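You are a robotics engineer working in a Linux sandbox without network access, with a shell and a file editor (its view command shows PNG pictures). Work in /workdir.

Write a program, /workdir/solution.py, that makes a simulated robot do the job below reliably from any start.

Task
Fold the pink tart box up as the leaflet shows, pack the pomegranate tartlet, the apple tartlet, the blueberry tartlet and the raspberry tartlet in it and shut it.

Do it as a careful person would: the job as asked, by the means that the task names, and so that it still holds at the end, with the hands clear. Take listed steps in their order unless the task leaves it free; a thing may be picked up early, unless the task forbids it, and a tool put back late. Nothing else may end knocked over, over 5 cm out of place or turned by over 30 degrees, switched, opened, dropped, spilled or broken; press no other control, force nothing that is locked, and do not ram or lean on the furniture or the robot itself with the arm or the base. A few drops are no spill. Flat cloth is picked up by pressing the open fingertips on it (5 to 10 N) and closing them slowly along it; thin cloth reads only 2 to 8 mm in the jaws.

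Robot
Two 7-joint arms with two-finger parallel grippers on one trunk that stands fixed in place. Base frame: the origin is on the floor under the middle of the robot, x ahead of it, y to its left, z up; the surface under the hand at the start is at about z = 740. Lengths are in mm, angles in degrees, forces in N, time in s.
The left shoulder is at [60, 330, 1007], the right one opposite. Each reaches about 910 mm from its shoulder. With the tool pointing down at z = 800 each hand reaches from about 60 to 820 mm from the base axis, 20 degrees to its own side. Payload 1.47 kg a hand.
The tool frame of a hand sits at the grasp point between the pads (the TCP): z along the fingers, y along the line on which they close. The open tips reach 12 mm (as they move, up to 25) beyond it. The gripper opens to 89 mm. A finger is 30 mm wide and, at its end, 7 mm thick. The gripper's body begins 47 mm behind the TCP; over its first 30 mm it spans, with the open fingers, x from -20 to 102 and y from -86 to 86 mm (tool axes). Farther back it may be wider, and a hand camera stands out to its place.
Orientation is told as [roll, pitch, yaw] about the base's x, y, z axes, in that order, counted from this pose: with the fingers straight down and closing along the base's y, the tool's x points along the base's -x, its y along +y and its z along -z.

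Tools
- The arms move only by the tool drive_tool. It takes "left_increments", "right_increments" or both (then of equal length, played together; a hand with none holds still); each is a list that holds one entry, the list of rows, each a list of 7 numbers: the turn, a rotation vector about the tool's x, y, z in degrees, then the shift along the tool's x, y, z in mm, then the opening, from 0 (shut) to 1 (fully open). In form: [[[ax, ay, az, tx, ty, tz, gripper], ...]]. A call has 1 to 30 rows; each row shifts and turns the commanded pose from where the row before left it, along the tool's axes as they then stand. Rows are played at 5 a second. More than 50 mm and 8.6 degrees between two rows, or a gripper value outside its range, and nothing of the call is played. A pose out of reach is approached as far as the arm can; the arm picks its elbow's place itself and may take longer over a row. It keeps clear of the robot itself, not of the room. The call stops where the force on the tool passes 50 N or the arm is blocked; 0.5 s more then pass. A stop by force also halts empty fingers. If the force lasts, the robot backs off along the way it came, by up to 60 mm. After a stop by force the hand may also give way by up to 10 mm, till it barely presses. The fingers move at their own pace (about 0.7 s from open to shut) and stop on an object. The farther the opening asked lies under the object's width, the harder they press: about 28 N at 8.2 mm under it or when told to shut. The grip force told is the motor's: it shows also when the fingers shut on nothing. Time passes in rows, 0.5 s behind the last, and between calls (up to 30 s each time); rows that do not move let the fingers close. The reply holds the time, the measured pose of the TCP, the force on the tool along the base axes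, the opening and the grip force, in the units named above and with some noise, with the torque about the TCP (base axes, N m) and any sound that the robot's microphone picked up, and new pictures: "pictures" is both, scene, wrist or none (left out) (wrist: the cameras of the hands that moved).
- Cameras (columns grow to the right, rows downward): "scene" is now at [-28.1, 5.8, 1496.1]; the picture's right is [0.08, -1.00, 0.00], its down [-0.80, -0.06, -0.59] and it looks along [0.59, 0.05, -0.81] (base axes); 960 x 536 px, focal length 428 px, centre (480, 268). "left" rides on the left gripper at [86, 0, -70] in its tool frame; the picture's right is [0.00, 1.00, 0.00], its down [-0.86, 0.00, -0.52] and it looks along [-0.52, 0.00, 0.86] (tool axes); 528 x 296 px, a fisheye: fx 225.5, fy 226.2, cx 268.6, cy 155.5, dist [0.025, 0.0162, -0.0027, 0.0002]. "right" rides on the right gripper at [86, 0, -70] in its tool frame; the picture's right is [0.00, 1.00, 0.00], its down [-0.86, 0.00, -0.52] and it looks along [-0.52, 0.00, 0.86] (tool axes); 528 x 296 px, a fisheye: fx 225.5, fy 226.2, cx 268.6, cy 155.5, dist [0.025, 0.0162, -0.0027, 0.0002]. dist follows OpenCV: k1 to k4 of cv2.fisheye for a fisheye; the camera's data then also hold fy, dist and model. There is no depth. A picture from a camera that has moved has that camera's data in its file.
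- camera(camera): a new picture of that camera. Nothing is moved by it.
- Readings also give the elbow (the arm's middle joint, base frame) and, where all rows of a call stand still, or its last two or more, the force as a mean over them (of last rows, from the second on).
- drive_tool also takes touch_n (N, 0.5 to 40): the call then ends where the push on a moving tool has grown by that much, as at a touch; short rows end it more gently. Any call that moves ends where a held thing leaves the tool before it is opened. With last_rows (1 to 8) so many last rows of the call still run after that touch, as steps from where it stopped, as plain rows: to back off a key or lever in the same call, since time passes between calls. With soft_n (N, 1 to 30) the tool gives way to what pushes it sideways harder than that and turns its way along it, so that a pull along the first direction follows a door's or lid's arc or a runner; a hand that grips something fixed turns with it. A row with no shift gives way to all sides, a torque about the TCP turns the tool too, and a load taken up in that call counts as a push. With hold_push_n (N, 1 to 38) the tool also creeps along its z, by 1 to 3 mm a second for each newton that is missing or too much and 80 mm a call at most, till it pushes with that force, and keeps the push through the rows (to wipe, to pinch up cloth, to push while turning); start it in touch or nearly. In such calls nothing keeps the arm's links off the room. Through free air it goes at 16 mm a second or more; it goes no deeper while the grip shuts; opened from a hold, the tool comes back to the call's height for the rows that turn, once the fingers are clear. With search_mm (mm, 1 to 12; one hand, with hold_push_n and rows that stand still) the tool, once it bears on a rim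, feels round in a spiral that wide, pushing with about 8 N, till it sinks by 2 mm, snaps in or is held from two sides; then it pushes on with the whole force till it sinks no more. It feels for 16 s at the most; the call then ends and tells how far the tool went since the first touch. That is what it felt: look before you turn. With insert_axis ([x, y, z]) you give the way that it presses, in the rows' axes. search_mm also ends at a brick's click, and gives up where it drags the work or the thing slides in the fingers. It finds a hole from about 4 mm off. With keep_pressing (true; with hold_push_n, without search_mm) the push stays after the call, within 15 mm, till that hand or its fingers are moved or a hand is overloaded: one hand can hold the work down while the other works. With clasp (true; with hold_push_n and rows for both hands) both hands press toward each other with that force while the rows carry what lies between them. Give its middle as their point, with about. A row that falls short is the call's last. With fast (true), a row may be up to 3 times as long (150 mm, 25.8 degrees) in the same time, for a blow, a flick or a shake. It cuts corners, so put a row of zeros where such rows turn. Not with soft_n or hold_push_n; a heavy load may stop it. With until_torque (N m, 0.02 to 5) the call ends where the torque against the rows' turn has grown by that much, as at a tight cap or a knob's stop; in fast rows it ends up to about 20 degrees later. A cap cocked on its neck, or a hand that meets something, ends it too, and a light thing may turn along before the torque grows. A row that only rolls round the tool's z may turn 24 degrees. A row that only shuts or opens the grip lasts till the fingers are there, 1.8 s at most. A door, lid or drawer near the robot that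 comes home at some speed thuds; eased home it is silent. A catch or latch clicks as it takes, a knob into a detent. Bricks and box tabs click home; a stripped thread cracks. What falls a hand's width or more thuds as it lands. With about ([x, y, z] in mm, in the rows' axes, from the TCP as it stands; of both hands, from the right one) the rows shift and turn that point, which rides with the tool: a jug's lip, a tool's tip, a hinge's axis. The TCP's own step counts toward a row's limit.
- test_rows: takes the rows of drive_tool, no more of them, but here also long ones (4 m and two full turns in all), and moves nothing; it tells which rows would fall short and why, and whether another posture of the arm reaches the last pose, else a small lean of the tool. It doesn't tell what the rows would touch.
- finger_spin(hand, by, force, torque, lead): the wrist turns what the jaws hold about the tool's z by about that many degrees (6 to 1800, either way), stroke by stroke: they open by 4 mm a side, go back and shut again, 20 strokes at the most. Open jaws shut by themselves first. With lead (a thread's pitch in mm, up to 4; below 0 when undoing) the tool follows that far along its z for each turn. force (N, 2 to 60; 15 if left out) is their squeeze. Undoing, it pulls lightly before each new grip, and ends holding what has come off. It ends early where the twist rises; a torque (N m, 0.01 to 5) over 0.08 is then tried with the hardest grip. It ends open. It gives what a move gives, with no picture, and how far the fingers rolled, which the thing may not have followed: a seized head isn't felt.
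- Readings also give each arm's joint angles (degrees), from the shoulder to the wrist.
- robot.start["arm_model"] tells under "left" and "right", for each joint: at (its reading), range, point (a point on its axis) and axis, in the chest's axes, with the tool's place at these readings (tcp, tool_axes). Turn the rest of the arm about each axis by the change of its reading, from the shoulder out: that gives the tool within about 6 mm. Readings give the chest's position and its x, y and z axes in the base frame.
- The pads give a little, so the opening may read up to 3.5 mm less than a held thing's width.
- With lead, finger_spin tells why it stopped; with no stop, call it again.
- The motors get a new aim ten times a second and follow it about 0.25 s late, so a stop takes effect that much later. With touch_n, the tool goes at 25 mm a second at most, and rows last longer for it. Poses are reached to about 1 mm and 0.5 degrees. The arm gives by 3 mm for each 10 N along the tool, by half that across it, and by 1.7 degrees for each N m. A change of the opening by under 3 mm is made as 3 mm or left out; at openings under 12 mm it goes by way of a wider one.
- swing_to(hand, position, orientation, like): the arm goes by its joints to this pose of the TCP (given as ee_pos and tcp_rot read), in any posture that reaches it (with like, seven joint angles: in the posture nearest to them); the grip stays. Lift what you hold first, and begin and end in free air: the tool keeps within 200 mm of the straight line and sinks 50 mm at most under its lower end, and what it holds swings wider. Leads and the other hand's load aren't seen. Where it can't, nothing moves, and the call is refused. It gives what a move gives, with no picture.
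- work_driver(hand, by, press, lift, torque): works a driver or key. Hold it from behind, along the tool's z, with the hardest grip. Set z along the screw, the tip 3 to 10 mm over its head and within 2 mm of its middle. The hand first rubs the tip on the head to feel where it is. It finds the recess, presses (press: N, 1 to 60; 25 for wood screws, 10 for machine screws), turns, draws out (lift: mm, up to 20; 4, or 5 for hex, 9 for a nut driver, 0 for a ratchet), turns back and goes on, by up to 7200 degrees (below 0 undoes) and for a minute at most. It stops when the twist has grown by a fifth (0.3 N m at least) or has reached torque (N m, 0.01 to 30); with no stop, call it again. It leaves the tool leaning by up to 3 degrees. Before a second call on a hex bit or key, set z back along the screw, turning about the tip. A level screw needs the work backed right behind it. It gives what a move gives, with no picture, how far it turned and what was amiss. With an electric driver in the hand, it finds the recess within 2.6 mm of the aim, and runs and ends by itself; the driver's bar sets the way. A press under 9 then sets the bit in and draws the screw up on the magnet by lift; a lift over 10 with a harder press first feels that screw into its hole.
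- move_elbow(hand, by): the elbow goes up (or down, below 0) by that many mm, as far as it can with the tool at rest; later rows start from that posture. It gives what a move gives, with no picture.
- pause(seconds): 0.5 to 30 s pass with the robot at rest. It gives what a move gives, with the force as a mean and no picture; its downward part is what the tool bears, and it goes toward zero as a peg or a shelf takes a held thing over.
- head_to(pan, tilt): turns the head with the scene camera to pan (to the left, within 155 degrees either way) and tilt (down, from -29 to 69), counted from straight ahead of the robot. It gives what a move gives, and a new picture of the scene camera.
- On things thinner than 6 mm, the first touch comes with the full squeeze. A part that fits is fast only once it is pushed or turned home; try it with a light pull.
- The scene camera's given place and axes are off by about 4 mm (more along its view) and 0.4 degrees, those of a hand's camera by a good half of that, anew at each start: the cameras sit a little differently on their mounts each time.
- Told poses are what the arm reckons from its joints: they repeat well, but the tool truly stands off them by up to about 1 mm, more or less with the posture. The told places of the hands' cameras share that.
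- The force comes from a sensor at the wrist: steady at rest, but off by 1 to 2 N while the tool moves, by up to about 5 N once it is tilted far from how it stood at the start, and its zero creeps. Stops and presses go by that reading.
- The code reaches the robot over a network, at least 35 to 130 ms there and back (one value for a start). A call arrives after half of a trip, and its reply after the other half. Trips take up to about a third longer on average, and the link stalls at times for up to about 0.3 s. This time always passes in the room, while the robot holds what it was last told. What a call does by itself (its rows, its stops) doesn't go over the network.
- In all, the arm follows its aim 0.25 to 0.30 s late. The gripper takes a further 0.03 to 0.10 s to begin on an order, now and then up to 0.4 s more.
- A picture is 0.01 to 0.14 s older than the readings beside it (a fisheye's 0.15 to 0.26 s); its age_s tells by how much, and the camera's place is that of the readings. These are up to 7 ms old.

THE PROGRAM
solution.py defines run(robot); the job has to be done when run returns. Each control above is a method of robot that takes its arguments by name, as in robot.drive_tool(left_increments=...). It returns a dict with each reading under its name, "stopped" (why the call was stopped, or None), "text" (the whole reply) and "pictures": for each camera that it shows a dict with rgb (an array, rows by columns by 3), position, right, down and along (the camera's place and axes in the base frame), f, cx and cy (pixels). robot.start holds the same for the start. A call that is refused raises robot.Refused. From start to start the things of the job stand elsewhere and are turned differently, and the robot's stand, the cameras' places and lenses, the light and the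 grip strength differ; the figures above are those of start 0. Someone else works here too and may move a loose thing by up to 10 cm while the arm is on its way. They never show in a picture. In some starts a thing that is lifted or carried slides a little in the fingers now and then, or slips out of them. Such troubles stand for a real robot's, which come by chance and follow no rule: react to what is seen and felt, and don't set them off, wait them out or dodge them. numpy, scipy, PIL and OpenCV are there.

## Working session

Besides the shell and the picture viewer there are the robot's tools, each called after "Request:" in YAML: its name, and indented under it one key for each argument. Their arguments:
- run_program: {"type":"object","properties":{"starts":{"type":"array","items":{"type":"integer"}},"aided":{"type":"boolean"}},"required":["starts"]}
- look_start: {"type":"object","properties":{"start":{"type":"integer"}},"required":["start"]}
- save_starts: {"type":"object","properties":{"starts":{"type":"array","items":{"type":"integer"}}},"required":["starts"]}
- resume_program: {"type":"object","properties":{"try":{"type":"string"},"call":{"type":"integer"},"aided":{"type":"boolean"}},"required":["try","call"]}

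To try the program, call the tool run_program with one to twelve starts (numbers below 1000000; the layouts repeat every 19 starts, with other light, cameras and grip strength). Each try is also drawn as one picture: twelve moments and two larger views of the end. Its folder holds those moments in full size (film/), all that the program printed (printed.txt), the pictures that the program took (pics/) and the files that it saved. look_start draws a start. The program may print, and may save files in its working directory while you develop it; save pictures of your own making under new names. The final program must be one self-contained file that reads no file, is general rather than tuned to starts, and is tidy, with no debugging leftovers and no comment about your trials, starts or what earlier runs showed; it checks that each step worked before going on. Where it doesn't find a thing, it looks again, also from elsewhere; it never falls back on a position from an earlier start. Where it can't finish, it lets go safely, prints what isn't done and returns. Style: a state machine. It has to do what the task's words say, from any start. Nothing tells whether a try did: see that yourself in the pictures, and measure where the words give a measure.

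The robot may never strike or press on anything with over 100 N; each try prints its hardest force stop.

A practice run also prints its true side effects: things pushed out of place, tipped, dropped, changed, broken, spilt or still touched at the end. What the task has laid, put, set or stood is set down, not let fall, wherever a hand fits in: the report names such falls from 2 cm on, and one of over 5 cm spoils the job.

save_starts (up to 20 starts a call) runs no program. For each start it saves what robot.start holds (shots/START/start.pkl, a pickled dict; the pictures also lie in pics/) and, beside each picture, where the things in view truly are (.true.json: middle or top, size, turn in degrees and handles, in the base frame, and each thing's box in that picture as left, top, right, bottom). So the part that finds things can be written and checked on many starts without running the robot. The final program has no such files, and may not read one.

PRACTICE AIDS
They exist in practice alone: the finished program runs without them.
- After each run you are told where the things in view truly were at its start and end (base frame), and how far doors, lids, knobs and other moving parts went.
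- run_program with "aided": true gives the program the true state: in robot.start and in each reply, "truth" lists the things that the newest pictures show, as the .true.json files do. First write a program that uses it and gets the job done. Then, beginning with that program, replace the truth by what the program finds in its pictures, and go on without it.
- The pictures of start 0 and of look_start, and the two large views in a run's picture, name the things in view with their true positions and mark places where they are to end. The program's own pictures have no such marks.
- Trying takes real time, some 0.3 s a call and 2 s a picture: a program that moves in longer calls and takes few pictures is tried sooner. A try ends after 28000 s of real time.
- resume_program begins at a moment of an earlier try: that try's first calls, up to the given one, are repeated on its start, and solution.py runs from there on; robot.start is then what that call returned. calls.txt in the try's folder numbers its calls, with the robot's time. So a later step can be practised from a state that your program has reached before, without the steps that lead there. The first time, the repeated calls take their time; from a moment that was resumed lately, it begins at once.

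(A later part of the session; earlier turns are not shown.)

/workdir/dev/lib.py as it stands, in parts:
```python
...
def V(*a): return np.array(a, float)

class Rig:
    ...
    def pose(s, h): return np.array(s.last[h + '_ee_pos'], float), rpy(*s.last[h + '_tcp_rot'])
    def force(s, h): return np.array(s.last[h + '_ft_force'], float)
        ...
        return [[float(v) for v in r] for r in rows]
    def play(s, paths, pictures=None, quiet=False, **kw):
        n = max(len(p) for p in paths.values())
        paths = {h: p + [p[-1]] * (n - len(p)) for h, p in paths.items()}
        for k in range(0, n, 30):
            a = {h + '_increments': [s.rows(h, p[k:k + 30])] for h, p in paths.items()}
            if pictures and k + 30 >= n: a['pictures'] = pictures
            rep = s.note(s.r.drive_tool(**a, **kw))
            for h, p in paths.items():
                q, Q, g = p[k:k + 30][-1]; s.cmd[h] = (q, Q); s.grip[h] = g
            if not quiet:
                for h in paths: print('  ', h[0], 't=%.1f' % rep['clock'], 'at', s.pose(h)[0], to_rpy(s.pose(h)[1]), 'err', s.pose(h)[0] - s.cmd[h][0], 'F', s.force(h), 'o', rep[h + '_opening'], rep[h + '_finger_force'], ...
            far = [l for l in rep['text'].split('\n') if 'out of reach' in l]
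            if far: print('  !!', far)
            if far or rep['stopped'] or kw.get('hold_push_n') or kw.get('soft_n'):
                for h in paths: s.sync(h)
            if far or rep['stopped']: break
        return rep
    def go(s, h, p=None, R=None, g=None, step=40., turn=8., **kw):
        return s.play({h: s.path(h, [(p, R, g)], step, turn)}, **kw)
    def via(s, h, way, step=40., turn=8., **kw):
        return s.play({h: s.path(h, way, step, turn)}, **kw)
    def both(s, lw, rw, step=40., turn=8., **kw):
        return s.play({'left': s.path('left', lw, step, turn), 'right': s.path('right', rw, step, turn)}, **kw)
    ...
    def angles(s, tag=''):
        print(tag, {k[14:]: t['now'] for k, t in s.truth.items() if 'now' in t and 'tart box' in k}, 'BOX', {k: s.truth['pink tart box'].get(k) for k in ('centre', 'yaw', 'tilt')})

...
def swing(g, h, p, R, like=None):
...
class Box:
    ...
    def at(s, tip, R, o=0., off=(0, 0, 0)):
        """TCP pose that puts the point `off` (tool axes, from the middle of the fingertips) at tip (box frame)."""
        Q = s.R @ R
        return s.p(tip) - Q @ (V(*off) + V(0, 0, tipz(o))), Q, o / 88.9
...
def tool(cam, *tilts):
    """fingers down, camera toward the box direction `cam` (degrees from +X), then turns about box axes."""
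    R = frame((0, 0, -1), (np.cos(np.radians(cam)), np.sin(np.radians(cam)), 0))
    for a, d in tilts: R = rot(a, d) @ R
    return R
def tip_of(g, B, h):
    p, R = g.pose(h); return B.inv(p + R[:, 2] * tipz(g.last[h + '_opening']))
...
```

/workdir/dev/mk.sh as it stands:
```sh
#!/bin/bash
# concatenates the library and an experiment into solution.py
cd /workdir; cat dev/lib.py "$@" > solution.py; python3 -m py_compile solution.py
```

View /workdir/v/a.png

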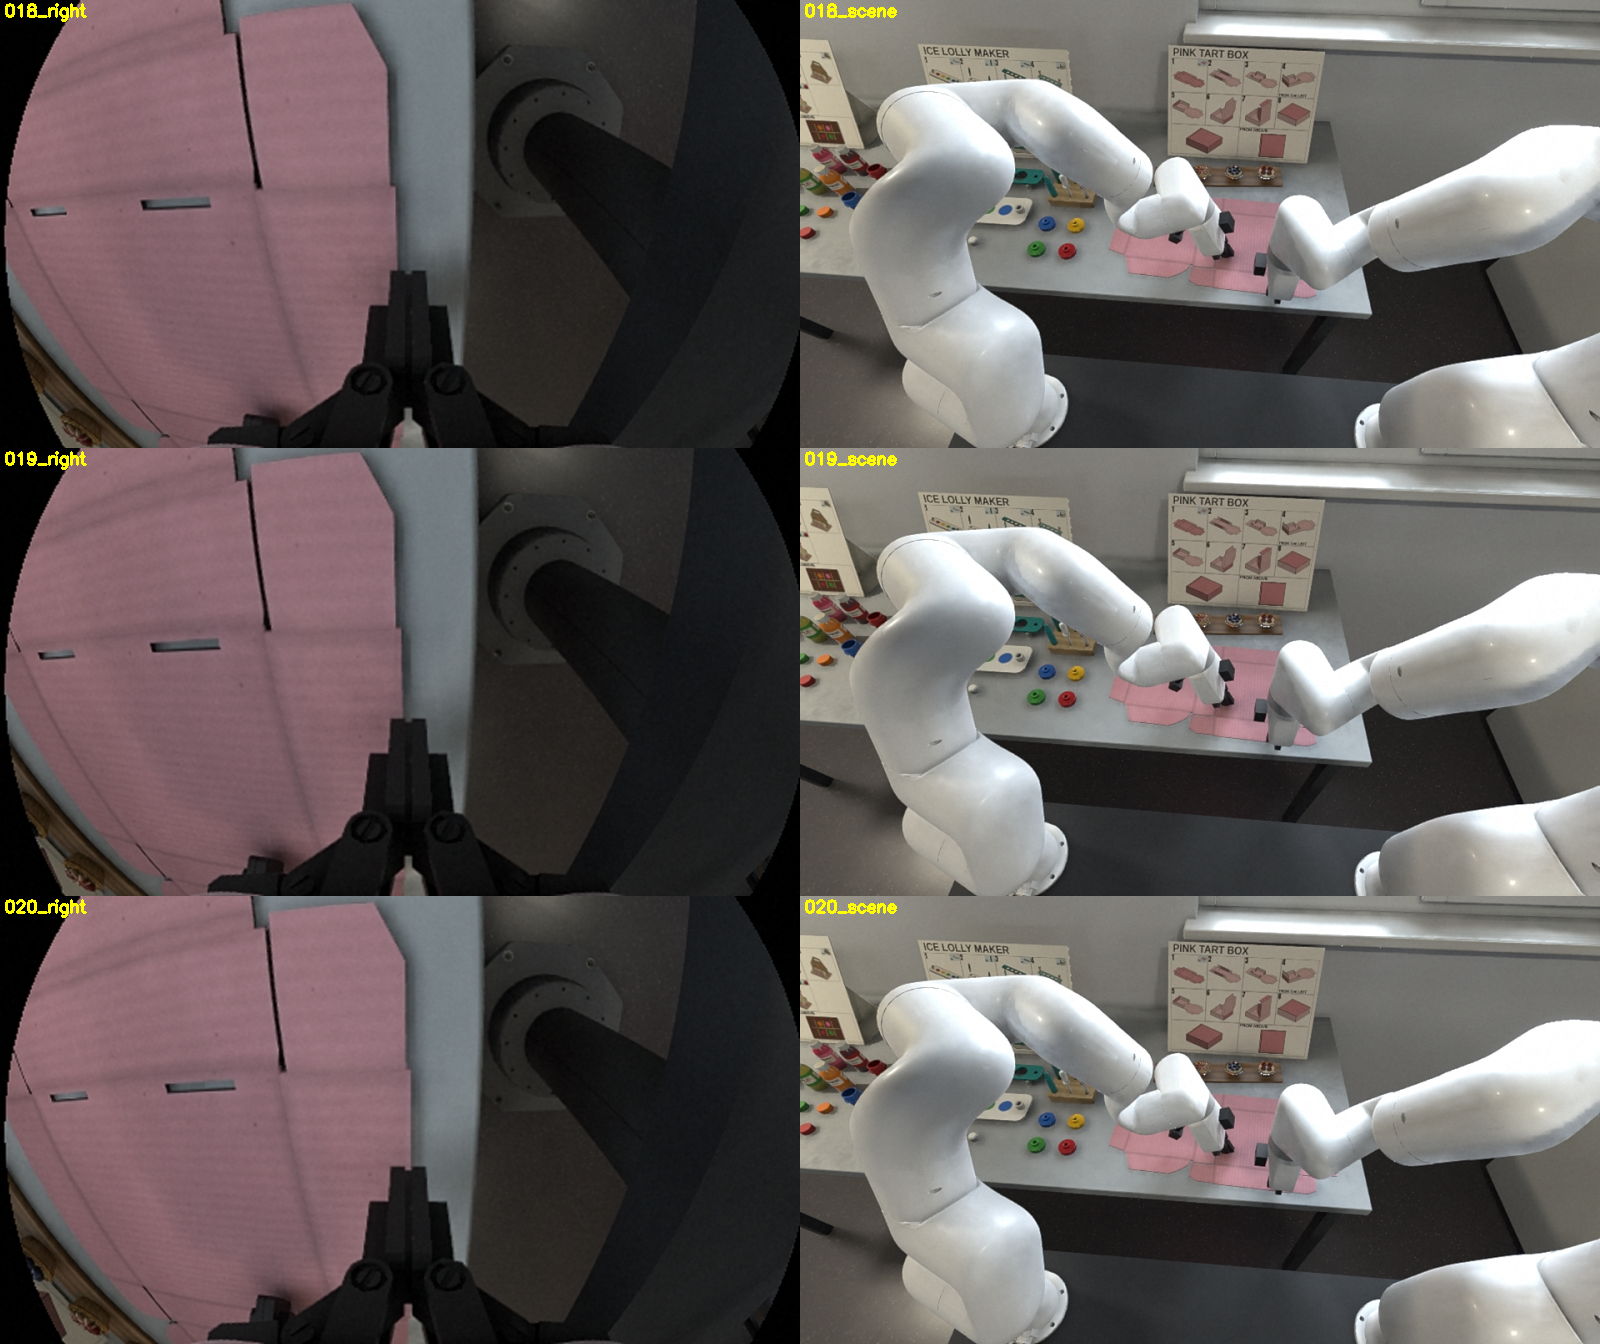

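```bash
cd /workdir; cat >> dev/lib.py <<'EOF'

import builtins
_LOG = []
def print(*a, **k):
    with open('log.txt', 'a') as f: builtins.print(*a, file=f, **k)
SHORT = {'left lid wing': 'Lw', 'lid': 'lid', 'lid flap': 'flap', 'back wall': 'back', 'left back ear': 'Lbe', 'front wall': 'front', 'wall top': 'top', 'left front ear': 'Lfe', 'right lid wing': 'Rw', 'right back ear': 'Rbe', 'left side': 'L', 'right side': 'R', 'inner wall': 'inner', 'right front ear': 'Rfe'}
def _angles(s, tag=''):
    b = s.truth['pink tart box']
    return ' '.join(f"{SHORT[k[14:]]}={t['now']:.0f}" for k, t in sorted(s.truth.items()) if 'now' in t and 'tart box' in k and abs(t['now']) > .5) + f" | {b['centre']} {b['yaw']} {b['tilt']}"
Rig.angles = _angles
def report(g, B, h, tag='', off=(0, 0, 0), ang=True):
    p, R = g.pose(h)
    print(tag, 't=%.0f' % g.last['clock'], h[0], 'tip', tip_of(g, B, h) + B.R.T @ R @ V(*off), 'F', B.R.T @ g.force(h), 'o', g.last[h + '_opening'], (g.last['stopped'] or '')[:30], g.angles() if ang else '')
EOF
sed -i 's/quiet=False, \*\*kw/quiet=True, **kw/' dev/lib.py
cat > dev/p.sh <<'EOF'
#!/bin/bash
cd /workdir; d=$(ls -d runs/${1}* | tail -1); echo $d; cut -c1-${2:-260} $d/log.txt
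EOF
cat > dev/e2.py <<'EOF'
def run(robot):
    g = Rig(robot); B = Box(473, -86, -3)
    RL = tool(90, ('x', -20)); RR = tool(-90, ('y', -5))
    sy = -np.sign(RR[0, 1]); off = V(0, sy * 44.45, 0)
    g.go('left', g=0)
    swing(g, 'left', *B.at((-30, 200, 200), RL)[:2])
    swing(g, 'right', *B.at((-150, -100, 200), RR)[:2])
    g.both([B.at((-50, 70, 20), RL)], [B.at((-145, -40, 10), RR, 88.9, off)], pictures='both')
    g.go('left', *B.at((-50, 70, 0), RL), step=2, touch_n=3)
    z = tip_of(g, B, 'left')[2]
    for dz in (1, 2, 3, 4):
        g.go('left', *B.at((-50, 70, z - dz), RL)); report(g, B, 'left')
        if g.force('left')[2] > 14: break
    g.go('right', *B.at((-145, -40, -4), RR, 88.9, off), step=1, touch_n=2); report(g, B, 'right', 'table', off)
    z = (tip_of(g, B, 'right') + RR @ off)[2]
    for x in (-141, -139, -138, -137, -136, -135, -134):
        g.go('right', *B.at((x, -40, z), RR, 88.9, off), step=1); report(g, B, 'right', x, off, False)
        if (B.R.T @ g.force('right'))[0] < -7: break
    report(g, B, 'left')
    r = -86.6 - x
    for a in (2, 5, 10, 15, 20, 30):
        g.go('right', *B.at((-86.6 - r * np.cos(np.radians(a)), -40, z + r * np.sin(np.radians(a))), RR, 88.9, off), step=2, pictures='wrist'); report(g, B, 'right', a, off)
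EOF
dev/mk.sh dev/e2.py
```

```text
(no output)
```

Request:
run_program:
  starts: [0]
  aided: true

```text
start 0: the program ran to its end; ended at 37 s after 23 calls; force stops 0; side effects: tart box is still touched; picture: runs/005_start0/film.png
truly, at the start (base frame, mm): pink tart box middle [473.0, -86.0, 741.0], turned -3.0 degrees; pomegranate tartlet middle [685.0, 151.0, 761.0], turned -86.0 degrees; pink tart box inside top [473.0, -84.0, 743.0], turned -3.0 degrees; apple tartlet middle [692.0, 59.0, 761.0], turned -46.0 degrees; blueberry tartlet middle [699.0, -32.0, 761.0], turned -6.0 degrees; raspberry tartlet middle [706.0, -124.0, 761.0], turned 34.0 degrees; pink tart box left lid wing middle [383.0, 152.0, 741.0], turned to 0.0 degrees (shut 90.0, open 0.0); pink tart box lid middle [485.0, 143.0, 741.0], turned to 0.0 degrees (shut 90.0, open 0.0); pink tart box lid flap middle [491.0, 251.0, 741.0], turned to 0.0 degrees (shut 90.0, open 0.0); pink tart box back wall middle [479.0, 31.0, 741.0], turned to -0.0 degrees (shut 90.0, open 0.0); pink tart box left back ear middle [367.0, 37.0, 741.0], turned to 0.0 degrees (shut 90.0, open 0.0); lolly stick middle [570.0, 360.0, 795.0], turned -90.0 degrees; pink tart box front wall middle [466.0, -203.0, 741.0], turned to -0.0 degrees (shut 90.0, open 0.0); pink tart box wall top middle [465.0, -232.0, 741.0], turned to -0.0 degrees (shut 90.0, open 0.0); pink tart box left front ear middle [354.0, -197.0, 741.0], turned to -0.0 degrees (shut 90.0, open 0.0); pink tart box right lid wing middle [587.0, 141.0, 741.0], turned to 0.0 degrees (shut 90.0, open 0.0)
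truly, at the end (base frame, mm): pink tart box middle [477.0, -85.0, 741.0], turned -2.0 degrees; pink tart box inside top [477.0, -83.0, 743.0], turned -2.0 degrees; apple tartlet middle [692.0, 59.0, 761.0], turned -46.0 degrees; blueberry tartlet middle [699.0, -32.0, 761.0], turned -6.0 degrees; raspberry tartlet middle [706.0, -124.0, 761.0], turned 34.0 degrees; pink tart box left side middle [365.0, -81.0, 742.0], turned to 0.2 degrees (shut 90.0, open 0.0); pink tart box back wall middle [481.0, 32.0, 741.0], turned to 0.0 degrees (shut 90.0, open 0.0); pink tart box left back ear middle [369.0, 36.0, 742.0], turned to 0.0 degrees (shut 90.0, open 0.0); pink tart box left front ear middle [361.0, -199.0, 742.0], turned to 0.0 degrees (shut 90.0, open 0.0); pink tart box front wall middle [473.0, -202.0, 742.0], turned to 0.0 degrees (shut 90.0, open 0.0); pink tart box wall top middle [472.0, -231.0, 742.0], turned to -0.0 degrees (shut 90.0, open 0.0); pink tart box lid middle [484.0, 144.0, 741.0], turned to -0.0 degrees (shut 90.0, open 0.0); pink tart box left lid wing middle [383.0, 151.0, 742.0], turned to 0.0 degrees (shut 90.0, open 0.0); pink tart box inner wall middle [471.0, -259.0, 742.0], turned to -0.0 degrees (shut 90.0, open 0.0); pink tart box right back ear middle [592.0, 28.0, 742.0], turned to 0.0 degrees (shut 90.0, open 0.0); pink tart box right side middle [589.0, -89.0, 742.0], turned to 0.0 degrees (shut 90.0, open 0.0)
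truly, parts that move: pink tart box left lid wing turns from 90 (shut) to 0 (open) degrees: 0 at the start, 0 to 0 on the way, 0 at the end; pink tart box lid turns from 90 (shut) to 0 (open) degrees: 0 at the start, 0 to 0 on the way, -0 at the end; pink tart box lid flap turns from 90 (shut) to 0 (open) degrees: 0 at the start, 0 to 0 on the way, 0 at the end; pink tart box back wall turns from 90 (shut) to 0 (open) degrees: -0 at the start, -0 to -0 on the way, 0 at the end; pink tart box left back ear turns from 90 (shut) to 0 (open) degrees: 0 at the start, 0 to 0 on the way, 0 at the end; pink tart box front wall turns from 90 (shut) to 0 (open) degrees: -0 at the start, -0 to -0 on the way, 0 at the end; pink tart box wall top turns from 90 (shut) to 0 (open) degrees: -0 at the start, -0 to -0 on the way, -0 at the end; pink tart box left front ear turns from 90 (shut) to 0 (open) degrees: -0 at the start, -0 to -0 on the way, 0 at the end
```

```bash
cd /workdir; dev/p.sh; python3 dev/sheet.py -s=-6: -c 3 -w 528
```

```text
runs/005_start0
swing left t=7.0 [  9.6  -8.4   9.5 129.5  25.1  55.8  92.3] 0.0 -> [8.9, -8.4, 10.1, 129.4, 25.3, 56.0, 92.2] [453.8 123.4 962.8] None
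swing right t=12.9 [ 18.2 -39.5  12.7 151.7   6.1  62.8 118.8] 0.0 -> [16.9, -39.5, 13.8, 151.7, 6.8, 62.8, 118.2] [ 316.6 -177.7  963.7] None
 t=18 l tip [-49.8  69.9   8.5] F [-0.3  0.2  2.1] o 0.0   | [473.0, -86.0, 741.0] -3.0 0
 t=18 l tip [-49.8  69.9   8.4] F [-1.   0.4  4.5] o 0.0   | [473.0, -86.0, 741.0] -3.0 0
 t=19 l tip [-49.8  69.9   8.3] F [-1.7  1.2  6.7] o 0.0   | [473.0, -86.0, 741.0] -3.0 0
 t=20 l tip [-49.7  69.9   8.3] F [-2.3  1.6  8.6] o 0.0   | [473.0, -86.0, 741.0] -3.0 0
table t=23 r tip [-145.9  -39.7    0.6] F [-0.1  0.2  0.5] o 88.9 stopped in row 11 (right hand)  | [473.0, -86.0, 741.0] -3.0 0
-141 t=25 r tip [-140.4  -40.3    0.7] F [-0.2 -0.1  0.1] o 88.9  
-139 t=26 r tip [-138.   -40.4    0.5] F [0.1 0.  0. ] o 88.9  
-138 t=27 r tip [-137.2  -40.2    0.7] F [-0.2 -0.1  0.2] o 88.9  
-137 t=27 r tip [-136.5  -40.3    0.8] F [-0.9 -0.4  0.3] o 88.9  
-136 t=28 r tip [-135.2  -39.9    0.7] F [-1.1 -0.5  0.1] o 88.9  
-135 t=29 r tip [-134.   -40.7    0.5] F [-0.8 -0.   0.3] o 88.9  
-134 t=30 r tip [-133.4  -41.     0.6] F [-0.9 -0.3  0. ] o 88.9  
 t=30 l tip [-49.5  69.9   8.6] F [0.6 0.1 1.1] o 0.0   | [476.0, -85.0, 741.0] -2.0 0
2 t=31 r tip [-133.2  -40.7    1.8] F [-0.1  0.1  0.1] o 88.9   | [477.0, -85.0, 741.0] -2.0 0
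5 t=32 r tip [-133.3  -41.     4. ] F [-0.1  0.1 -0.1] o 88.9   | [477.0, -85.0, 741.0] -2.0 0
10 t=33 r tip [-131.7  -40.4    8.2] F [0.  0.  0.1] o 88.9   | [477.0, -85.0, 741.0] -2.0 0
15 t=34 r tip [-131.2  -40.6   12. ] F [0. 0. 0.] o 88.9   | [477.0, -85.0, 741.0] -2.0 0
20 t=36 r tip [-130.1  -40.6   16.1] F [ 0.2  0.  -0.1] o 88.9   | [477.0, -85.0, 741.0] -2.0 0
30 t=37 r tip [-127.1  -40.    23.8] F [-0.1 -0.  -0.1] o 88.9   | [477.0, -85.0, 741.0] -2.0 0
runs/005_start0 ['022_right', '023_right', '025_right', '026_right', '027_right', '028_right']
```

View /workdir/v/a.png

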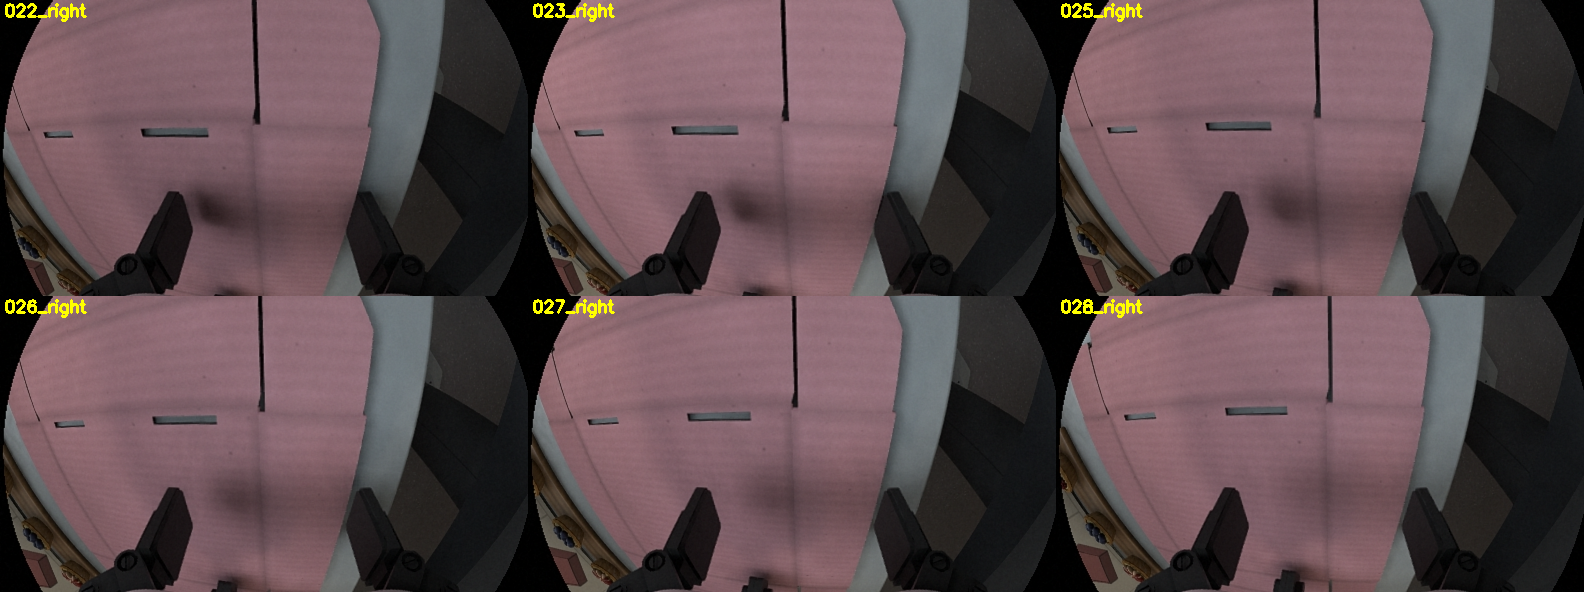

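```bash
cd /workdir
cat > dev/e2.py <<'EOF'
def run(robot):
    g = Rig(robot); B = Box(473, -86, -3)
    RL = tool(90); RR = tool(-90, ('y', -5))
    sy = -np.sign(RR[0, 1]); off = V(0, sy * 44.45, 0); Y = -65
    swing(g, 'left', *B.at((-30, 200, 200), RL)[:2])
    swing(g, 'right', *B.at((-150, -100, 200), RR)[:2])
    g.both([B.at((0, 70, 12), RL, 88.9)], [B.at((-145, Y, 10), RR, 88.9, off)], pictures='both')
    g.go('left', *B.at((0, 70, 0), RL, 88.9), step=2, touch_n=3); report(g, B, 'left')
    g.via('left', [(None, None)] * 5, hold_push_n=25, keep_pressing=True); report(g, B, 'left')
    g.go('right', *B.at((-145, Y, -4), RR, 88.9, off), step=1, touch_n=2); report(g, B, 'right', 'table', off)
    z = (tip_of(g, B, 'right') + RR @ off)[2]
    for x in (-139, -138, -137, -136, -135, -134, -133):
        g.go('right', *B.at((x, Y, z), RR, 88.9, off), step=1); report(g, B, 'right', x, off, False)
        if (B.R.T @ g.force('right'))[0] < -6: break
    report(g, B, 'left')
    r = -86.6 - x
    for a in (2, 5, 10, 15, 20, 30):
        g.go('right', *B.at((-86.6 - r * np.cos(np.radians(a)), Y, z + r * np.sin(np.radians(a))), RR, 88.9, off), step=2, pictures='wrist'); report(g, B, 'right', a, off)
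EOF
dev/mk.sh dev/e2.py
```

```text
(no output)
```

Request:
run_program:
  starts: [0]
  aided: true

```text
start 0: the program ran to its end; ended at 35 s after 19 calls; force stops 0; side effects: tart box is still touched; picture: runs/006_start0/film.png
truly, at the start (base frame, mm): pink tart box middle [473.0, -86.0, 741.0], turned -3.0 degrees; pomegranate tartlet middle [685.0, 151.0, 761.0], turned -86.0 degrees; pink tart box inside top [473.0, -84.0, 743.0], turned -3.0 degrees; apple tartlet middle [692.0, 59.0, 761.0], turned -46.0 degrees; blueberry tartlet middle [699.0, -32.0, 761.0], turned -6.0 degrees; raspberry tartlet middle [706.0, -124.0, 761.0], turned 34.0 degrees; pink tart box left lid wing middle [383.0, 152.0, 741.0], turned to 0.0 degrees (shut 90.0, open 0.0); pink tart box lid middle [485.0, 143.0, 741.0], turned to 0.0 degrees (shut 90.0, open 0.0); pink tart box lid flap middle [491.0, 251.0, 741.0], turned to 0.0 degrees (shut 90.0, open 0.0); pink tart box back wall middle [479.0, 31.0, 741.0], turned to -0.0 degrees (shut 90.0, open 0.0); pink tart box left back ear middle [367.0, 37.0, 741.0], turned to 0.0 degrees (shut 90.0, open 0.0); lolly stick middle [570.0, 360.0, 795.0], turned -90.0 degrees; pink tart box front wall middle [466.0, -203.0, 741.0], turned to -0.0 degrees (shut 90.0, open 0.0); pink tart box wall top middle [465.0, -232.0, 741.0], turned to -0.0 degrees (shut 90.0, open 0.0); pink tart box left front ear middle [354.0, -197.0, 741.0], turned to -0.0 degrees (shut 90.0, open 0.0); pink tart box right lid wing middle [587.0, 141.0, 741.0], turned to 0.0 degrees (shut 90.0, open 0.0)
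truly, at the end (base frame, mm): pink tart box middle [476.0, -89.0, 741.0], turned -3.0 degrees; pink tart box inside top [476.0, -87.0, 743.0], turned -3.0 degrees; apple tartlet middle [692.0, 59.0, 761.0], turned -46.0 degrees; blueberry tartlet middle [699.0, -32.0, 761.0], turned -6.0 degrees; raspberry tartlet middle [706.0, -124.0, 761.0], turned 34.0 degrees; pink tart box back wall middle [482.0, 28.0, 741.0], turned to 0.0 degrees (shut 90.0, open 0.0); pink tart box left front ear middle [358.0, -200.0, 742.0], turned to 0.0 degrees (shut 90.0, open 0.0); pink tart box left side middle [364.0, -83.0, 742.0], turned to 0.6 degrees (shut 90.0, open 0.0); pink tart box front wall middle [470.0, -206.0, 742.0], turned to -0.0 degrees (shut 90.0, open 0.0); pink tart box right back ear middle [594.0, 22.0, 742.0], turned to 0.0 degrees (shut 90.0, open 0.0); pink tart box left back ear middle [371.0, 34.0, 742.0], turned to 0.0 degrees (shut 90.0, open 0.0); pink tart box wall top middle [468.0, -235.0, 742.0], turned to -0.0 degrees (shut 90.0, open 0.0); pink tart box right side middle [588.0, -95.0, 742.0], turned to 0.0 degrees (shut 90.0, open 0.0); pink tart box inner wall middle [467.0, -263.0, 742.0], turned to -0.0 degrees (shut 90.0, open 0.0); pink tart box lid middle [489.0, 140.0, 742.0], turned to -0.0 degrees (shut 90.0, open 0.0); pink tart box right lid wing middle [591.0, 138.0, 742.0], turned to 0.0 degrees (shut 90.0, open 0.0)
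truly, parts that move: pink tart box left lid wing turns from 90 (shut) to 0 (open) degrees: 0 at the start, 0 to 0 on the way, 0 at the end; pink tart box lid turns from 90 (shut) to 0 (open) degrees: 0 at the start, 0 to 0 on the way, -0 at the end; pink tart box lid flap turns from 90 (shut) to 0 (open) degrees: 0 at the start, 0 to 0 on the way, 0 at the end; pink tart box back wall turns from 90 (shut) to 0 (open) degrees: -0 at the start, -0 to -0 on the way, 0 at the end; pink tart box left back ear turns from 90 (shut) to 0 (open) degrees: 0 at the start, 0 to 0 on the way, 0 at the end; pink tart box front wall turns from 90 (shut) to 0 (open) degrees: -0 at the start, -0 to -0 on the way, -0 at the end; pink tart box wall top turns from 90 (shut) to 0 (open) degrees: -0 at the start, -0 to -0 on the way, -0 at the end; pink tart box left front ear turns from 90 (shut) to 0 (open) degrees: -0 at the start, -0 to -0 on the way, 0 at the end
```

```bash
cd /workdir; dev/p.sh
```

```text
runs/006_start0
swing left t=6.1 [ 13.6  -3.8  14.8 121.6   1.1  62.1 114.8] 0.0 -> [19.9, -3.7, 8.5, 121.6, 0.6, 62.1, 115.2] [453.5 115.4 964. ] None
swing right t=11.9 [ 18.2 -39.5  12.7 151.7   6.1  62.8 118.8] 0.0 -> [16.7, -39.7, 14.3, 151.8, 7.0, 62.9, 118.1] [ 315.5 -177.4  963.7] None
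 t=16 l tip [ 0.2 69.8  3.9] F [ 0.2 -0.3  0.1] o 88.9 stopped in row 6 (left hand):   | [473.0, -86.0, 741.0] -3.0 0
 t=18 l tip [ 2.7 68.1  3.3] F [-6.6  5.7 24.4] o 89.3   | [474.0, -87.0, 741.0] -3.0 0
table t=20 r tip [-145.2  -65.3    0.7] F [0.  0.  0.1] o 88.9 stopped in row 11 (right hand)  | [475.0, -88.0, 741.0] -3.0 0
-139 t=22 r tip [-139.   -65.2    0.6] F [-0.6 -1.   2.2] o 88.9  
-138 t=23 r tip [-138.1  -64.8    0.6] F [0.  0.  0.3] o 88.9  
-137 t=24 r tip [-136.6  -65.5    0.6] F [-0.2  0.2  0.4] o 88.9  
-136 t=25 r tip [-135.7  -65.     0.5] F [ 0.1 -0.1  0. ] o 88.9  
-135 t=26 r tip [-135.4  -64.9    0.5] F [-1.9 -0.8  2.3] o 88.9  
-134 t=27 r tip [-135.2  -65.     0.5] F [-3.  -0.9  1.8] o 88.9  
-133 t=28 r tip [-135.1  -65.1    0.5] F [-3.4 -0.9  2.2] o 88.9  
 t=28 l tip [ 3.8 67.2  3.3] F [-3.9  3.6 24.3] o 89.3   | [475.0, -88.0, 741.0] -3.0 0
2 t=28 r tip [-134.7  -65.3    0.5] F [-4.  -0.9  0.4] o 88.9   | [475.0, -88.0, 741.0] -3.0 0
5 t=29 r tip [-134.2  -65.4    3.1] F [-2.7 -0.  -1.3] o 88.9  L=3 | [476.0, -88.0, 741.0] -3.0 0
10 t=31 r tip [-131.8  -65.1    8.3] F [-0.2 -0.2  0.1] o 88.9  L=1 | [476.0, -89.0, 741.0] -3.0 0
15 t=32 r tip [-130.9  -64.9   12.1] F [-0.2 -0.1  0. ] o 88.9  L=1 | [476.0, -89.0, 741.0] -3.0 0
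20 t=33 r tip [-129.6  -64.6   15.9] F [0.  0.  0.1] o 88.9  L=1 | [476.0, -89.0, 741.0] -3.0 0
30 t=35 r tip [-126.2  -64.7   23.3] F [-0.1 -0.1  0.1] o 88.9  L=1 | [476.0, -89.0, 741.0] -3.0 0
```

```bash
cd /workdir; cat > dev/e2.py <<'EOF'
def run(robot):
    g = Rig(robot); B = Box(473, -86, -3)
    RL = tool(90); RR = tool(-90, ('y', -5))
    sy = -np.sign(RR[0, 1]); off = V(0, sy * 44.45, 0); Y = -65
    swing(g, 'left', *B.at((-30, 200, 200), RL)[:2])
    swing(g, 'right', *B.at((-150, -100, 200), RR)[:2])
    g.both([B.at((0, 70, 12), RL, 88.9)], [B.at((-145, Y, 10), RR, 88.9, off)], pictures='both')
    g.go('left', *B.at((0, 70, 0), RL, 88.9), step=2, touch_n=3); report(g, B, 'left')
    g.via('left', [(None, None)] * 5, hold_push_n=25, keep_pressing=True); report(g, B, 'left')
    g.go('right', *B.at((-145, Y, -4), RR, 88.9, off), step=1, touch_n=2); report(g, B, 'right', 'table', off)
    z = (tip_of(g, B, 'right') + RR @ off)[2]
    for x in (-135, -132, -130, -128, -126):
        g.go('right', *B.at((x, Y, z), RR, 88.9, off), step=2); report(g, B, 'right', x, off, False)
        if (B.R.T @ g.force('right'))[0] < -8: break
    report(g, B, 'left')
    r = -86.6 - x
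    for a in (5, 10, 15, 20, 30, 40):
        g.go('right', *B.at((-86.6 - r * np.cos(np.radians(a)), Y, z + r * np.sin(np.radians(a))), RR, 88.9, off), step=2, pictures='wrist'); report(g, B, 'right', a, off)
    report(g, B, 'left')
EOF
dev/mk.sh dev/e2.py
```

```text
(no output)
```

Request:
run_program:
  starts: [0]
  aided: true

```text
start 0: the program ran to its end; ended at 32 s after 16 calls; force stops 0; side effects: tart box is still touched; picture: runs/007_start0/film.png
truly, at the start (base frame, mm): pink tart box middle [473.0, -86.0, 741.0], turned -3.0 degrees; pomegranate tartlet middle [685.0, 151.0, 761.0], turned -86.0 degrees; pink tart box inside top [473.0, -84.0, 743.0], turned -3.0 degrees; apple tartlet middle [692.0, 59.0, 761.0], turned -46.0 degrees; blueberry tartlet middle [699.0, -32.0, 761.0], turned -6.0 degrees; raspberry tartlet middle [706.0, -124.0, 761.0], turned 34.0 degrees; pink tart box left lid wing middle [383.0, 152.0, 741.0], turned to 0.0 degrees (shut 90.0, open 0.0); pink tart box lid middle [485.0, 143.0, 741.0], turned to 0.0 degrees (shut 90.0, open 0.0); pink tart box lid flap middle [491.0, 251.0, 741.0], turned to 0.0 degrees (shut 90.0, open 0.0); pink tart box back wall middle [479.0, 31.0, 741.0], turned to -0.0 degrees (shut 90.0, open 0.0); pink tart box left back ear middle [367.0, 37.0, 741.0], turned to 0.0 degrees (shut 90.0, open 0.0); lolly stick middle [570.0, 360.0, 795.0], turned -90.0 degrees; pink tart box front wall middle [466.0, -203.0, 741.0], turned to -0.0 degrees (shut 90.0, open 0.0); pink tart box wall top middle [465.0, -232.0, 741.0], turned to -0.0 degrees (shut 90.0, open 0.0); pink tart box left front ear middle [354.0, -197.0, 741.0], turned to -0.0 degrees (shut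 90.0, open 0.0); pink tart box right lid wing middle [587.0, 141.0, 741.0], turned to 0.0 degrees (shut 90.0, open 0.0)
truly, at the end (base frame, mm): pink tart box middle [479.0, -89.0, 741.0], turned -3.0 degrees; pink tart box inside top [479.0, -87.0, 743.0], turned -3.0 degrees; apple tartlet middle [692.0, 59.0, 761.0], turned -46.0 degrees; blueberry tartlet middle [699.0, -32.0, 761.0], turned -6.0 degrees; raspberry tartlet middle [706.0, -124.0, 761.0], turned 34.0 degrees; pink tart box back wall middle [484.0, 28.0, 742.0], turned to 0.0 degrees (shut 90.0, open 0.0); pink tart box left front ear middle [362.0, -201.0, 742.0], turned to 0.0 degrees (shut 90.0, open 0.0); pink tart box left side middle [367.0, -84.0, 742.0], turned to 0.1 degrees (shut 90.0, open 0.0); pink tart box front wall middle [473.0, -206.0, 742.0], turned to 0.0 degrees (shut 90.0, open 0.0); pink tart box left back ear middle [372.0, 33.0, 742.0], turned to 0.0 degrees (shut 90.0, open 0.0); pink tart box right back ear middle [596.0, 23.0, 742.0], turned to 0.0 degrees (shut 90.0, open 0.0); pink tart box wall top middle [472.0, -235.0, 742.0], turned to 0.0 degrees (shut 90.0, open 0.0); pink tart box right side middle [591.0, -94.0, 742.0], turned to 0.0 degrees (shut 90.0, open 0.0); pink tart box inner wall middle [471.0, -263.0, 742.0], turned to -0.0 degrees (shut 90.0, open 0.0); pink tart box lid middle [489.0, 140.0, 742.0], turned to -0.0 degrees (shut 90.0, open 0.0); pink tart box left lid wing middle [388.0, 148.0, 742.0], turned to 0.0 degrees (shut 90.0, open 0.0)
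truly, parts that move: pink tart box left lid wing turns from 90 (shut) to 0 (open) degrees: 0 at the start, 0 to 0 on the way, 0 at the end; pink tart box lid turns from 90 (shut) to 0 (open) degrees: 0 at the start, -0.1 to 0 on the way, -0 at the end; pink tart box lid flap turns from 90 (shut) to 0 (open) degrees: 0 at the start, 0 to 0 on the way, 0 at the end; pink tart box back wall turns from 90 (shut) to 0 (open) degrees: -0 at the start, -0 to -0 on the way, 0 at the end; pink tart box left back ear turns from 90 (shut) to 0 (open) degrees: 0 at the start, 0 to 0 on the way, 0 at the end; pink tart box front wall turns from 90 (shut) to 0 (open) degrees: -0 at the start, -0 to -0 on the way, 0 at the end; pink tart box wall top turns from 90 (shut) to 0 (open) degrees: -0 at the start, -0 to -0 on the way, 0 at the end; pink tart box left front ear turns from 90 (shut) to 0 (open) degrees: -0 at the start, -0 to -0 on the way, 0 at the end
```

```bash
cd /workdir; dev/p.sh
```

```text
runs/007_start0
swing left t=6.0 [ 13.6  -3.8  14.8 121.6   1.1  62.1 114.8] 0.0 -> [19.9, -3.8, 8.7, 121.8, 0.4, 62.0, 115.4] [453.3 115.4 963.7] None
swing right t=11.9 [ 18.2 -39.5  12.7 151.7   6.1  62.8 118.8] 0.0 -> [16.5, -39.6, 14.4, 151.7, 7.0, 62.9, 118.0] [ 315.9 -177.4  963.7] None
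 t=16 l tip [-0.1 69.8  3.8] F [ 0.6 -0.3  0.5] o 88.9 stopped in row 6 (left hand):   | [473.0, -86.0, 741.0] -3.0 0
 t=18 l tip [ 2.4 67.9  3.3] F [-7.5  6.6 26.1] o 89.3   | [474.0, -88.0, 741.0] -3.0 0
table t=20 r tip [-145.6  -64.8    0.7] F [ 0.  -0.1  0.2] o 88.9 stopped in row 11 (right hand)  | [475.0, -88.0, 741.0] -3.0 0
-135 t=22 r tip [-135.4  -65.1    0.5] F [-2.1 -0.8  3.2] o 88.9  
-132 t=23 r tip [-134.6  -65.4    0.4] F [-6.1 -1.8  3.8] o 88.9  
-130 t=24 r tip [-133.9  -65.4    0.8] F [-7.8 -2.4  5.6] o 89.3  
-128 t=25 r tip [-133.2  -65.7    0.6] F [-9.  -3.1  6.7] o 89.3  
 t=25 l tip [ 4.1 67.2  3.2] F [-3.7  4.4 23.5] o 89.3   | [477.0, -88.0, 741.0] -3.0 0
5 t=26 r tip [-130.9  -66.5    2.7] F [-4.5 -2.8 -0.8] o 88.9  L=2 | [478.0, -89.0, 741.0] -3.0 0
10 t=27 r tip [-130.2  -66.7    5.3] F [-4.8 -2.2 -1.7] o 88.9  L=6 | [479.0, -89.0, 741.0] -3.0 0
15 t=28 r tip [-126.5  -65.1   11.2] F [-0.2 -0.  -0.1] o 88.9   | [479.0, -89.0, 741.0] -3.0 0
20 t=29 r tip [-125.   -64.8   14.7] F [-0.2 -0.1 -0.1] o 88.9   | [479.0, -89.0, 741.0] -3.0 0
30 t=31 r tip [-122.5  -64.8   20.7] F [-0.1 -0.1  0. ] o 88.9   | [479.0, -89.0, 741.0] -3.0 0
40 t=32 r tip [-118.   -64.6   27.7] F [ 0.  -0.1 -0.1] o 88.9   | [479.0, -89.0, 741.0] -3.0 0
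 t=32 l tip [ 5.3 66.6  3.3] F [-1.8  2.4 24. ] o 89.3   | [479.0, -89.0, 741.0] -3.0 0
```

```bash
cd /workdir; cat >> dev/lib.py <<'EOF'
def cs(a): return np.cos(np.radians(a)), np.sin(np.radians(a))
EOF
cat > dev/e2.py <<'EOF'
def run(robot):
    g = Rig(robot); B = Box(473, -86, -3)
    RL = tool(90); RR = tool(-90, ('y', -3))
    sy = -np.sign(RR[0, 1]); off = V(0, sy * 44.45, 0); Y = -60
    swing(g, 'left', *B.at((-30, 200, 200), RL)[:2])
    swing(g, 'right', *B.at((-150, -100, 200), RR)[:2])
    g.both([B.at((0, 70, 12), RL, 88.9)], [B.at((-145, Y, 10), RR, 88.9, off)])
    g.go('left', *B.at((0, 70, 0), RL, 88.9), step=2, touch_n=3); report(g, B, 'left')
    g.via('left', [B.at((-5, 74, 3.8), RL, 88.9)] * 5, hold_push_n=30, keep_pressing=True); report(g, B, 'left')
    g.go('right', *B.at((-145, Y, -4), RR, 88.9, off), step=1, touch_n=2, pictures='wrist'); report(g, B, 'right', 'table', off)
    z = (tip_of(g, B, 'right') + RR @ off)[2]
    r = 42
    way = [B.at((x, Y, z), RR, 88.9, off) for x in (-139, -134, -129)]
    way += [B.at((-86.6 - r * cs(a)[0], Y, z + 51 * cs(a)[1]), RR, 88.9, off) for a in (3, 8, 14, 20, 26, 32)]
    g.via('right', way, pictures='wrist'); report(g, B, 'right', 'lift', off); report(g, B, 'left')
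    g.go('right', *B.at((-150, Y, 30), RR, 88.9, off), pictures='wrist'); report(g, B, 'right', 'free', off)
    g.go('right', *B.at((-150, Y, 2), RR, 88.9, off), pictures='wrist'); report(g, B, 'right', 'free', off)
EOF
dev/mk.sh dev/e2.py
```

```text
(no output)
```

Request:
run_program:
  starts: [0]
  aided: true

```text
start 0: the program ran to its end; ended at 25 s after 9 calls; force stops 0; side effects: tart box is still touched; picture: runs/008_start0/film.png
truly, at the start (base frame, mm): pink tart box middle [473.0, -86.0, 741.0], turned -3.0 degrees; pomegranate tartlet middle [685.0, 151.0, 761.0], turned -86.0 degrees; pink tart box inside top [473.0, -84.0, 743.0], turned -3.0 degrees; apple tartlet middle [692.0, 59.0, 761.0], turned -46.0 degrees; blueberry tartlet middle [699.0, -32.0, 761.0], turned -6.0 degrees; raspberry tartlet middle [706.0, -124.0, 761.0], turned 34.0 degrees; pink tart box left lid wing middle [383.0, 152.0, 741.0], turned to 0.0 degrees (shut 90.0, open 0.0); pink tart box lid middle [485.0, 143.0, 741.0], turned to 0.0 degrees (shut 90.0, open 0.0); pink tart box lid flap middle [491.0, 251.0, 741.0], turned to 0.0 degrees (shut 90.0, open 0.0); pink tart box back wall middle [479.0, 31.0, 741.0], turned to -0.0 degrees (shut 90.0, open 0.0); pink tart box left back ear middle [367.0, 37.0, 741.0], turned to 0.0 degrees (shut 90.0, open 0.0); lolly stick middle [570.0, 360.0, 795.0], turned -90.0 degrees; pink tart box front wall middle [466.0, -203.0, 741.0], turned to -0.0 degrees (shut 90.0, open 0.0); pink tart box wall top middle [465.0, -232.0, 741.0], turned to -0.0 degrees (shut 90.0, open 0.0); pink tart box left front ear middle [354.0, -197.0, 741.0], turned to -0.0 degrees (shut 90.0, open 0.0);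 pink tart box right lid wing middle [587.0, 141.0, 741.0], turned to 0.0 degrees (shut 90.0, open 0.0)
truly, at the end (base frame, mm): pink tart box middle [476.0, -86.0, 741.0], turned -2.0 degrees; pomegranate tartlet middle [685.0, 151.0, 761.0], turned -86.0 degrees; pink tart box inside top [476.0, -84.0, 743.0], turned -2.0 degrees; apple tartlet middle [692.0, 59.0, 761.0], turned -46.0 degrees; blueberry tartlet middle [699.0, -32.0, 761.0], turned -6.0 degrees; raspberry tartlet middle [706.0, -124.0, 761.0], turned 34.0 degrees; pink tart box back wall middle [481.0, 31.0, 742.0], turned to 0.0 degrees (shut 90.0, open 0.0); pink tart box left front ear middle [359.0, -199.0, 742.0], turned to 0.0 degrees (shut 90.0, open 0.0); pink tart box left side middle [364.0, -81.0, 742.0], turned to 0.0 degrees (shut 90.0, open 0.0); pink tart box left back ear middle [370.0, 35.0, 742.0], turned to 0.0 degrees (shut 90.0, open 0.0); pink tart box right back ear middle [593.0, 26.0, 742.0], turned to 0.0 degrees (shut 90.0, open 0.0); pink tart box front wall middle [471.0, -203.0, 742.0], turned to -0.0 degrees (shut 90.0, open 0.0); pink tart box right side middle [588.0, -91.0, 742.0], turned to 0.0 degrees (shut 90.0, open 0.0); pink tart box wall top middle [470.0, -232.0, 742.0], turned to -0.0 degrees (shut 90.0, open 0.0); pink tart box inner wall middle [469.0, -261.0, 742.0], turned to -0.0 degrees (shut 90.0, open 0.0); pink tart box lid middle [486.0, 143.0, 742.0], turned to -0.0 degrees (shut 90.0, open 0.0)
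truly, parts that move: pink tart box left lid wing turns from 90 (shut) to 0 (open) degrees: 0 at the start, 0 to 0 on the way, 0 at the end; pink tart box lid turns from 90 (shut) to 0 (open) degrees: 0 at the start, 0 to 0 on the way, -0 at the end; pink tart box lid flap turns from 90 (shut) to 0 (open) degrees: 0 at the start, 0 to 0 on the way, 0 at the end; pink tart box back wall turns from 90 (shut) to 0 (open) degrees: -0 at the start, -0 to -0 on the way, 0 at the end; pink tart box left back ear turns from 90 (shut) to 0 (open) degrees: 0 at the start, 0 to 0 on the way, 0 at the end; pink tart box front wall turns from 90 (shut) to 0 (open) degrees: -0 at the start, -0 to -0 on the way, -0 at the end; pink tart box wall top turns from 90 (shut) to 0 (open) degrees: -0 at the start, -0 to -0 on the way, -0 at the end; pink tart box left front ear turns from 90 (shut) to 0 (open) degrees: -0 at the start, -0 to -0 on the way, 0 at the end
```

```bash
cd /workdir; dev/p.sh
```

```text
runs/008_start0
swing left t=6.0 [ 13.6  -3.8  14.8 121.6   1.1  62.1 114.8] 0.0 -> [19.9, -3.8, 8.7, 121.8, 0.4, 62.0, 115.4] [453.3 115.4 963.7] None
swing right t=11.9 [ 17.6 -37.7  12.4 150.2   6.6  64.3 117.9] 0.0 -> [17.8, -37.6, 12.3, 150.2, 6.3, 64.4, 118.1] [ 316.5 -178.1  964. ] None
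 t=16 l tip [-0.1 69.6  4.1] F [ 0.2 -0.2  0.2] o 88.9 stopped in row 6 (left hand):   | [473.0, -86.0, 741.0] -3.0 0
 t=17 l tip [-0.7 69.9  3.3] F [-4.8  3.4 30.8] o 89.7   | [472.0, -86.0, 741.0] -3.0 0
table t=20 r tip [-145.7  -59.2    0.6] F [0.8 0.2 1.4] o 88.9 stopped in row 11 (right hand)  | [473.0, -86.0, 741.0] -3.0 0
lift t=23 r tip [-122.6  -60.1   27. ] F [-0.1 -0.  -0.1] o 88.9   | [476.0, -86.0, 741.0] -2.0 0
 t=23 l tip [ 1.5 69.3  3.2] F [-1.9  1.5 28.7] o 89.7   | [476.0, -86.0, 741.0] -2.0 0
free t=24 r tip [-149.3  -60.6   29.6] F [ 0.   0.  -0.2] o 88.9   | [476.0, -86.0, 741.0] -2.0 0
free t=25 r tip [-149.4  -60.     2.1] F [ 0.2  0.  -0.2] o 88.9   | [476.0, -86.0, 741.0] -2.0 0
```

```bash
cd /workdir
cat > dev/e3.py <<'EOF'
def run(robot):
    g = Rig(robot); B = Box(473, -86, -3); h = 'right'
    R = lambda t: tool(-90, ('y', t))
    sy = np.sign(R(0)[0, 1]); Y = 0
    def P(XA, z, t, o, oc=None):
        p, Q, _ = B.at((XA, Y, z), R(t), o, (0, sy * o / 2, 0)); return p, Q, (oc or o) / 88.9
    g.go('left', V(400, 300, 1050))
    swing(g, h, *P(-55, 200, -2, 88.9)[:2])
    g.go(h, *P(-53, 12, -2, 88.9))
    g.go(h, *P(-53, 0, -2, 88.9), step=2, touch_n=3); report(g, B, h)
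    z = 3.5
    g.via(h, [P(-53, z, -2, 88.9)] * 5, hold_push_n=30); report(g, B, h); print(g.last[h + '_moment'])
    g.cmd[h] = P(-53, z, -2, 88.9)[:2]
    way = [P(-53, z, -2, 86, 82), P(-53, z, -2, 84, 76), P(-53, z, -2, 84, 76), P(-53, z, 2, 84, 76), P(-53, z, 6, 83.5, 72), P(-53, z, 10, 83, 72)]
    g.via(h, way, hold_push_n=30, pictures='wrist'); report(g, B, h); print(g.last[h + '_moment'], g.last[h + '_finger_force'])
    g.cmd[h] = way[-1][:2]
    way = [P(-53, z, 14, 82, 68), P(-53, z, 18, 81, 68), P(-53, z, 22, 79, 64), P(-53, z, 26, 77, 64)]
    g.via(h, way, hold_push_n=30, pictures='both'); report(g, B, h); print(g.last[h + '_moment'], g.last[h + '_finger_force'])
    g.go(h, g=1)
    g.go(h, *P(-53, 60, 10, 88.9), pictures='wrist'); report(g, B, h)
EOF
dev/mk.sh dev/e3.py
```

```text
(no output)
```

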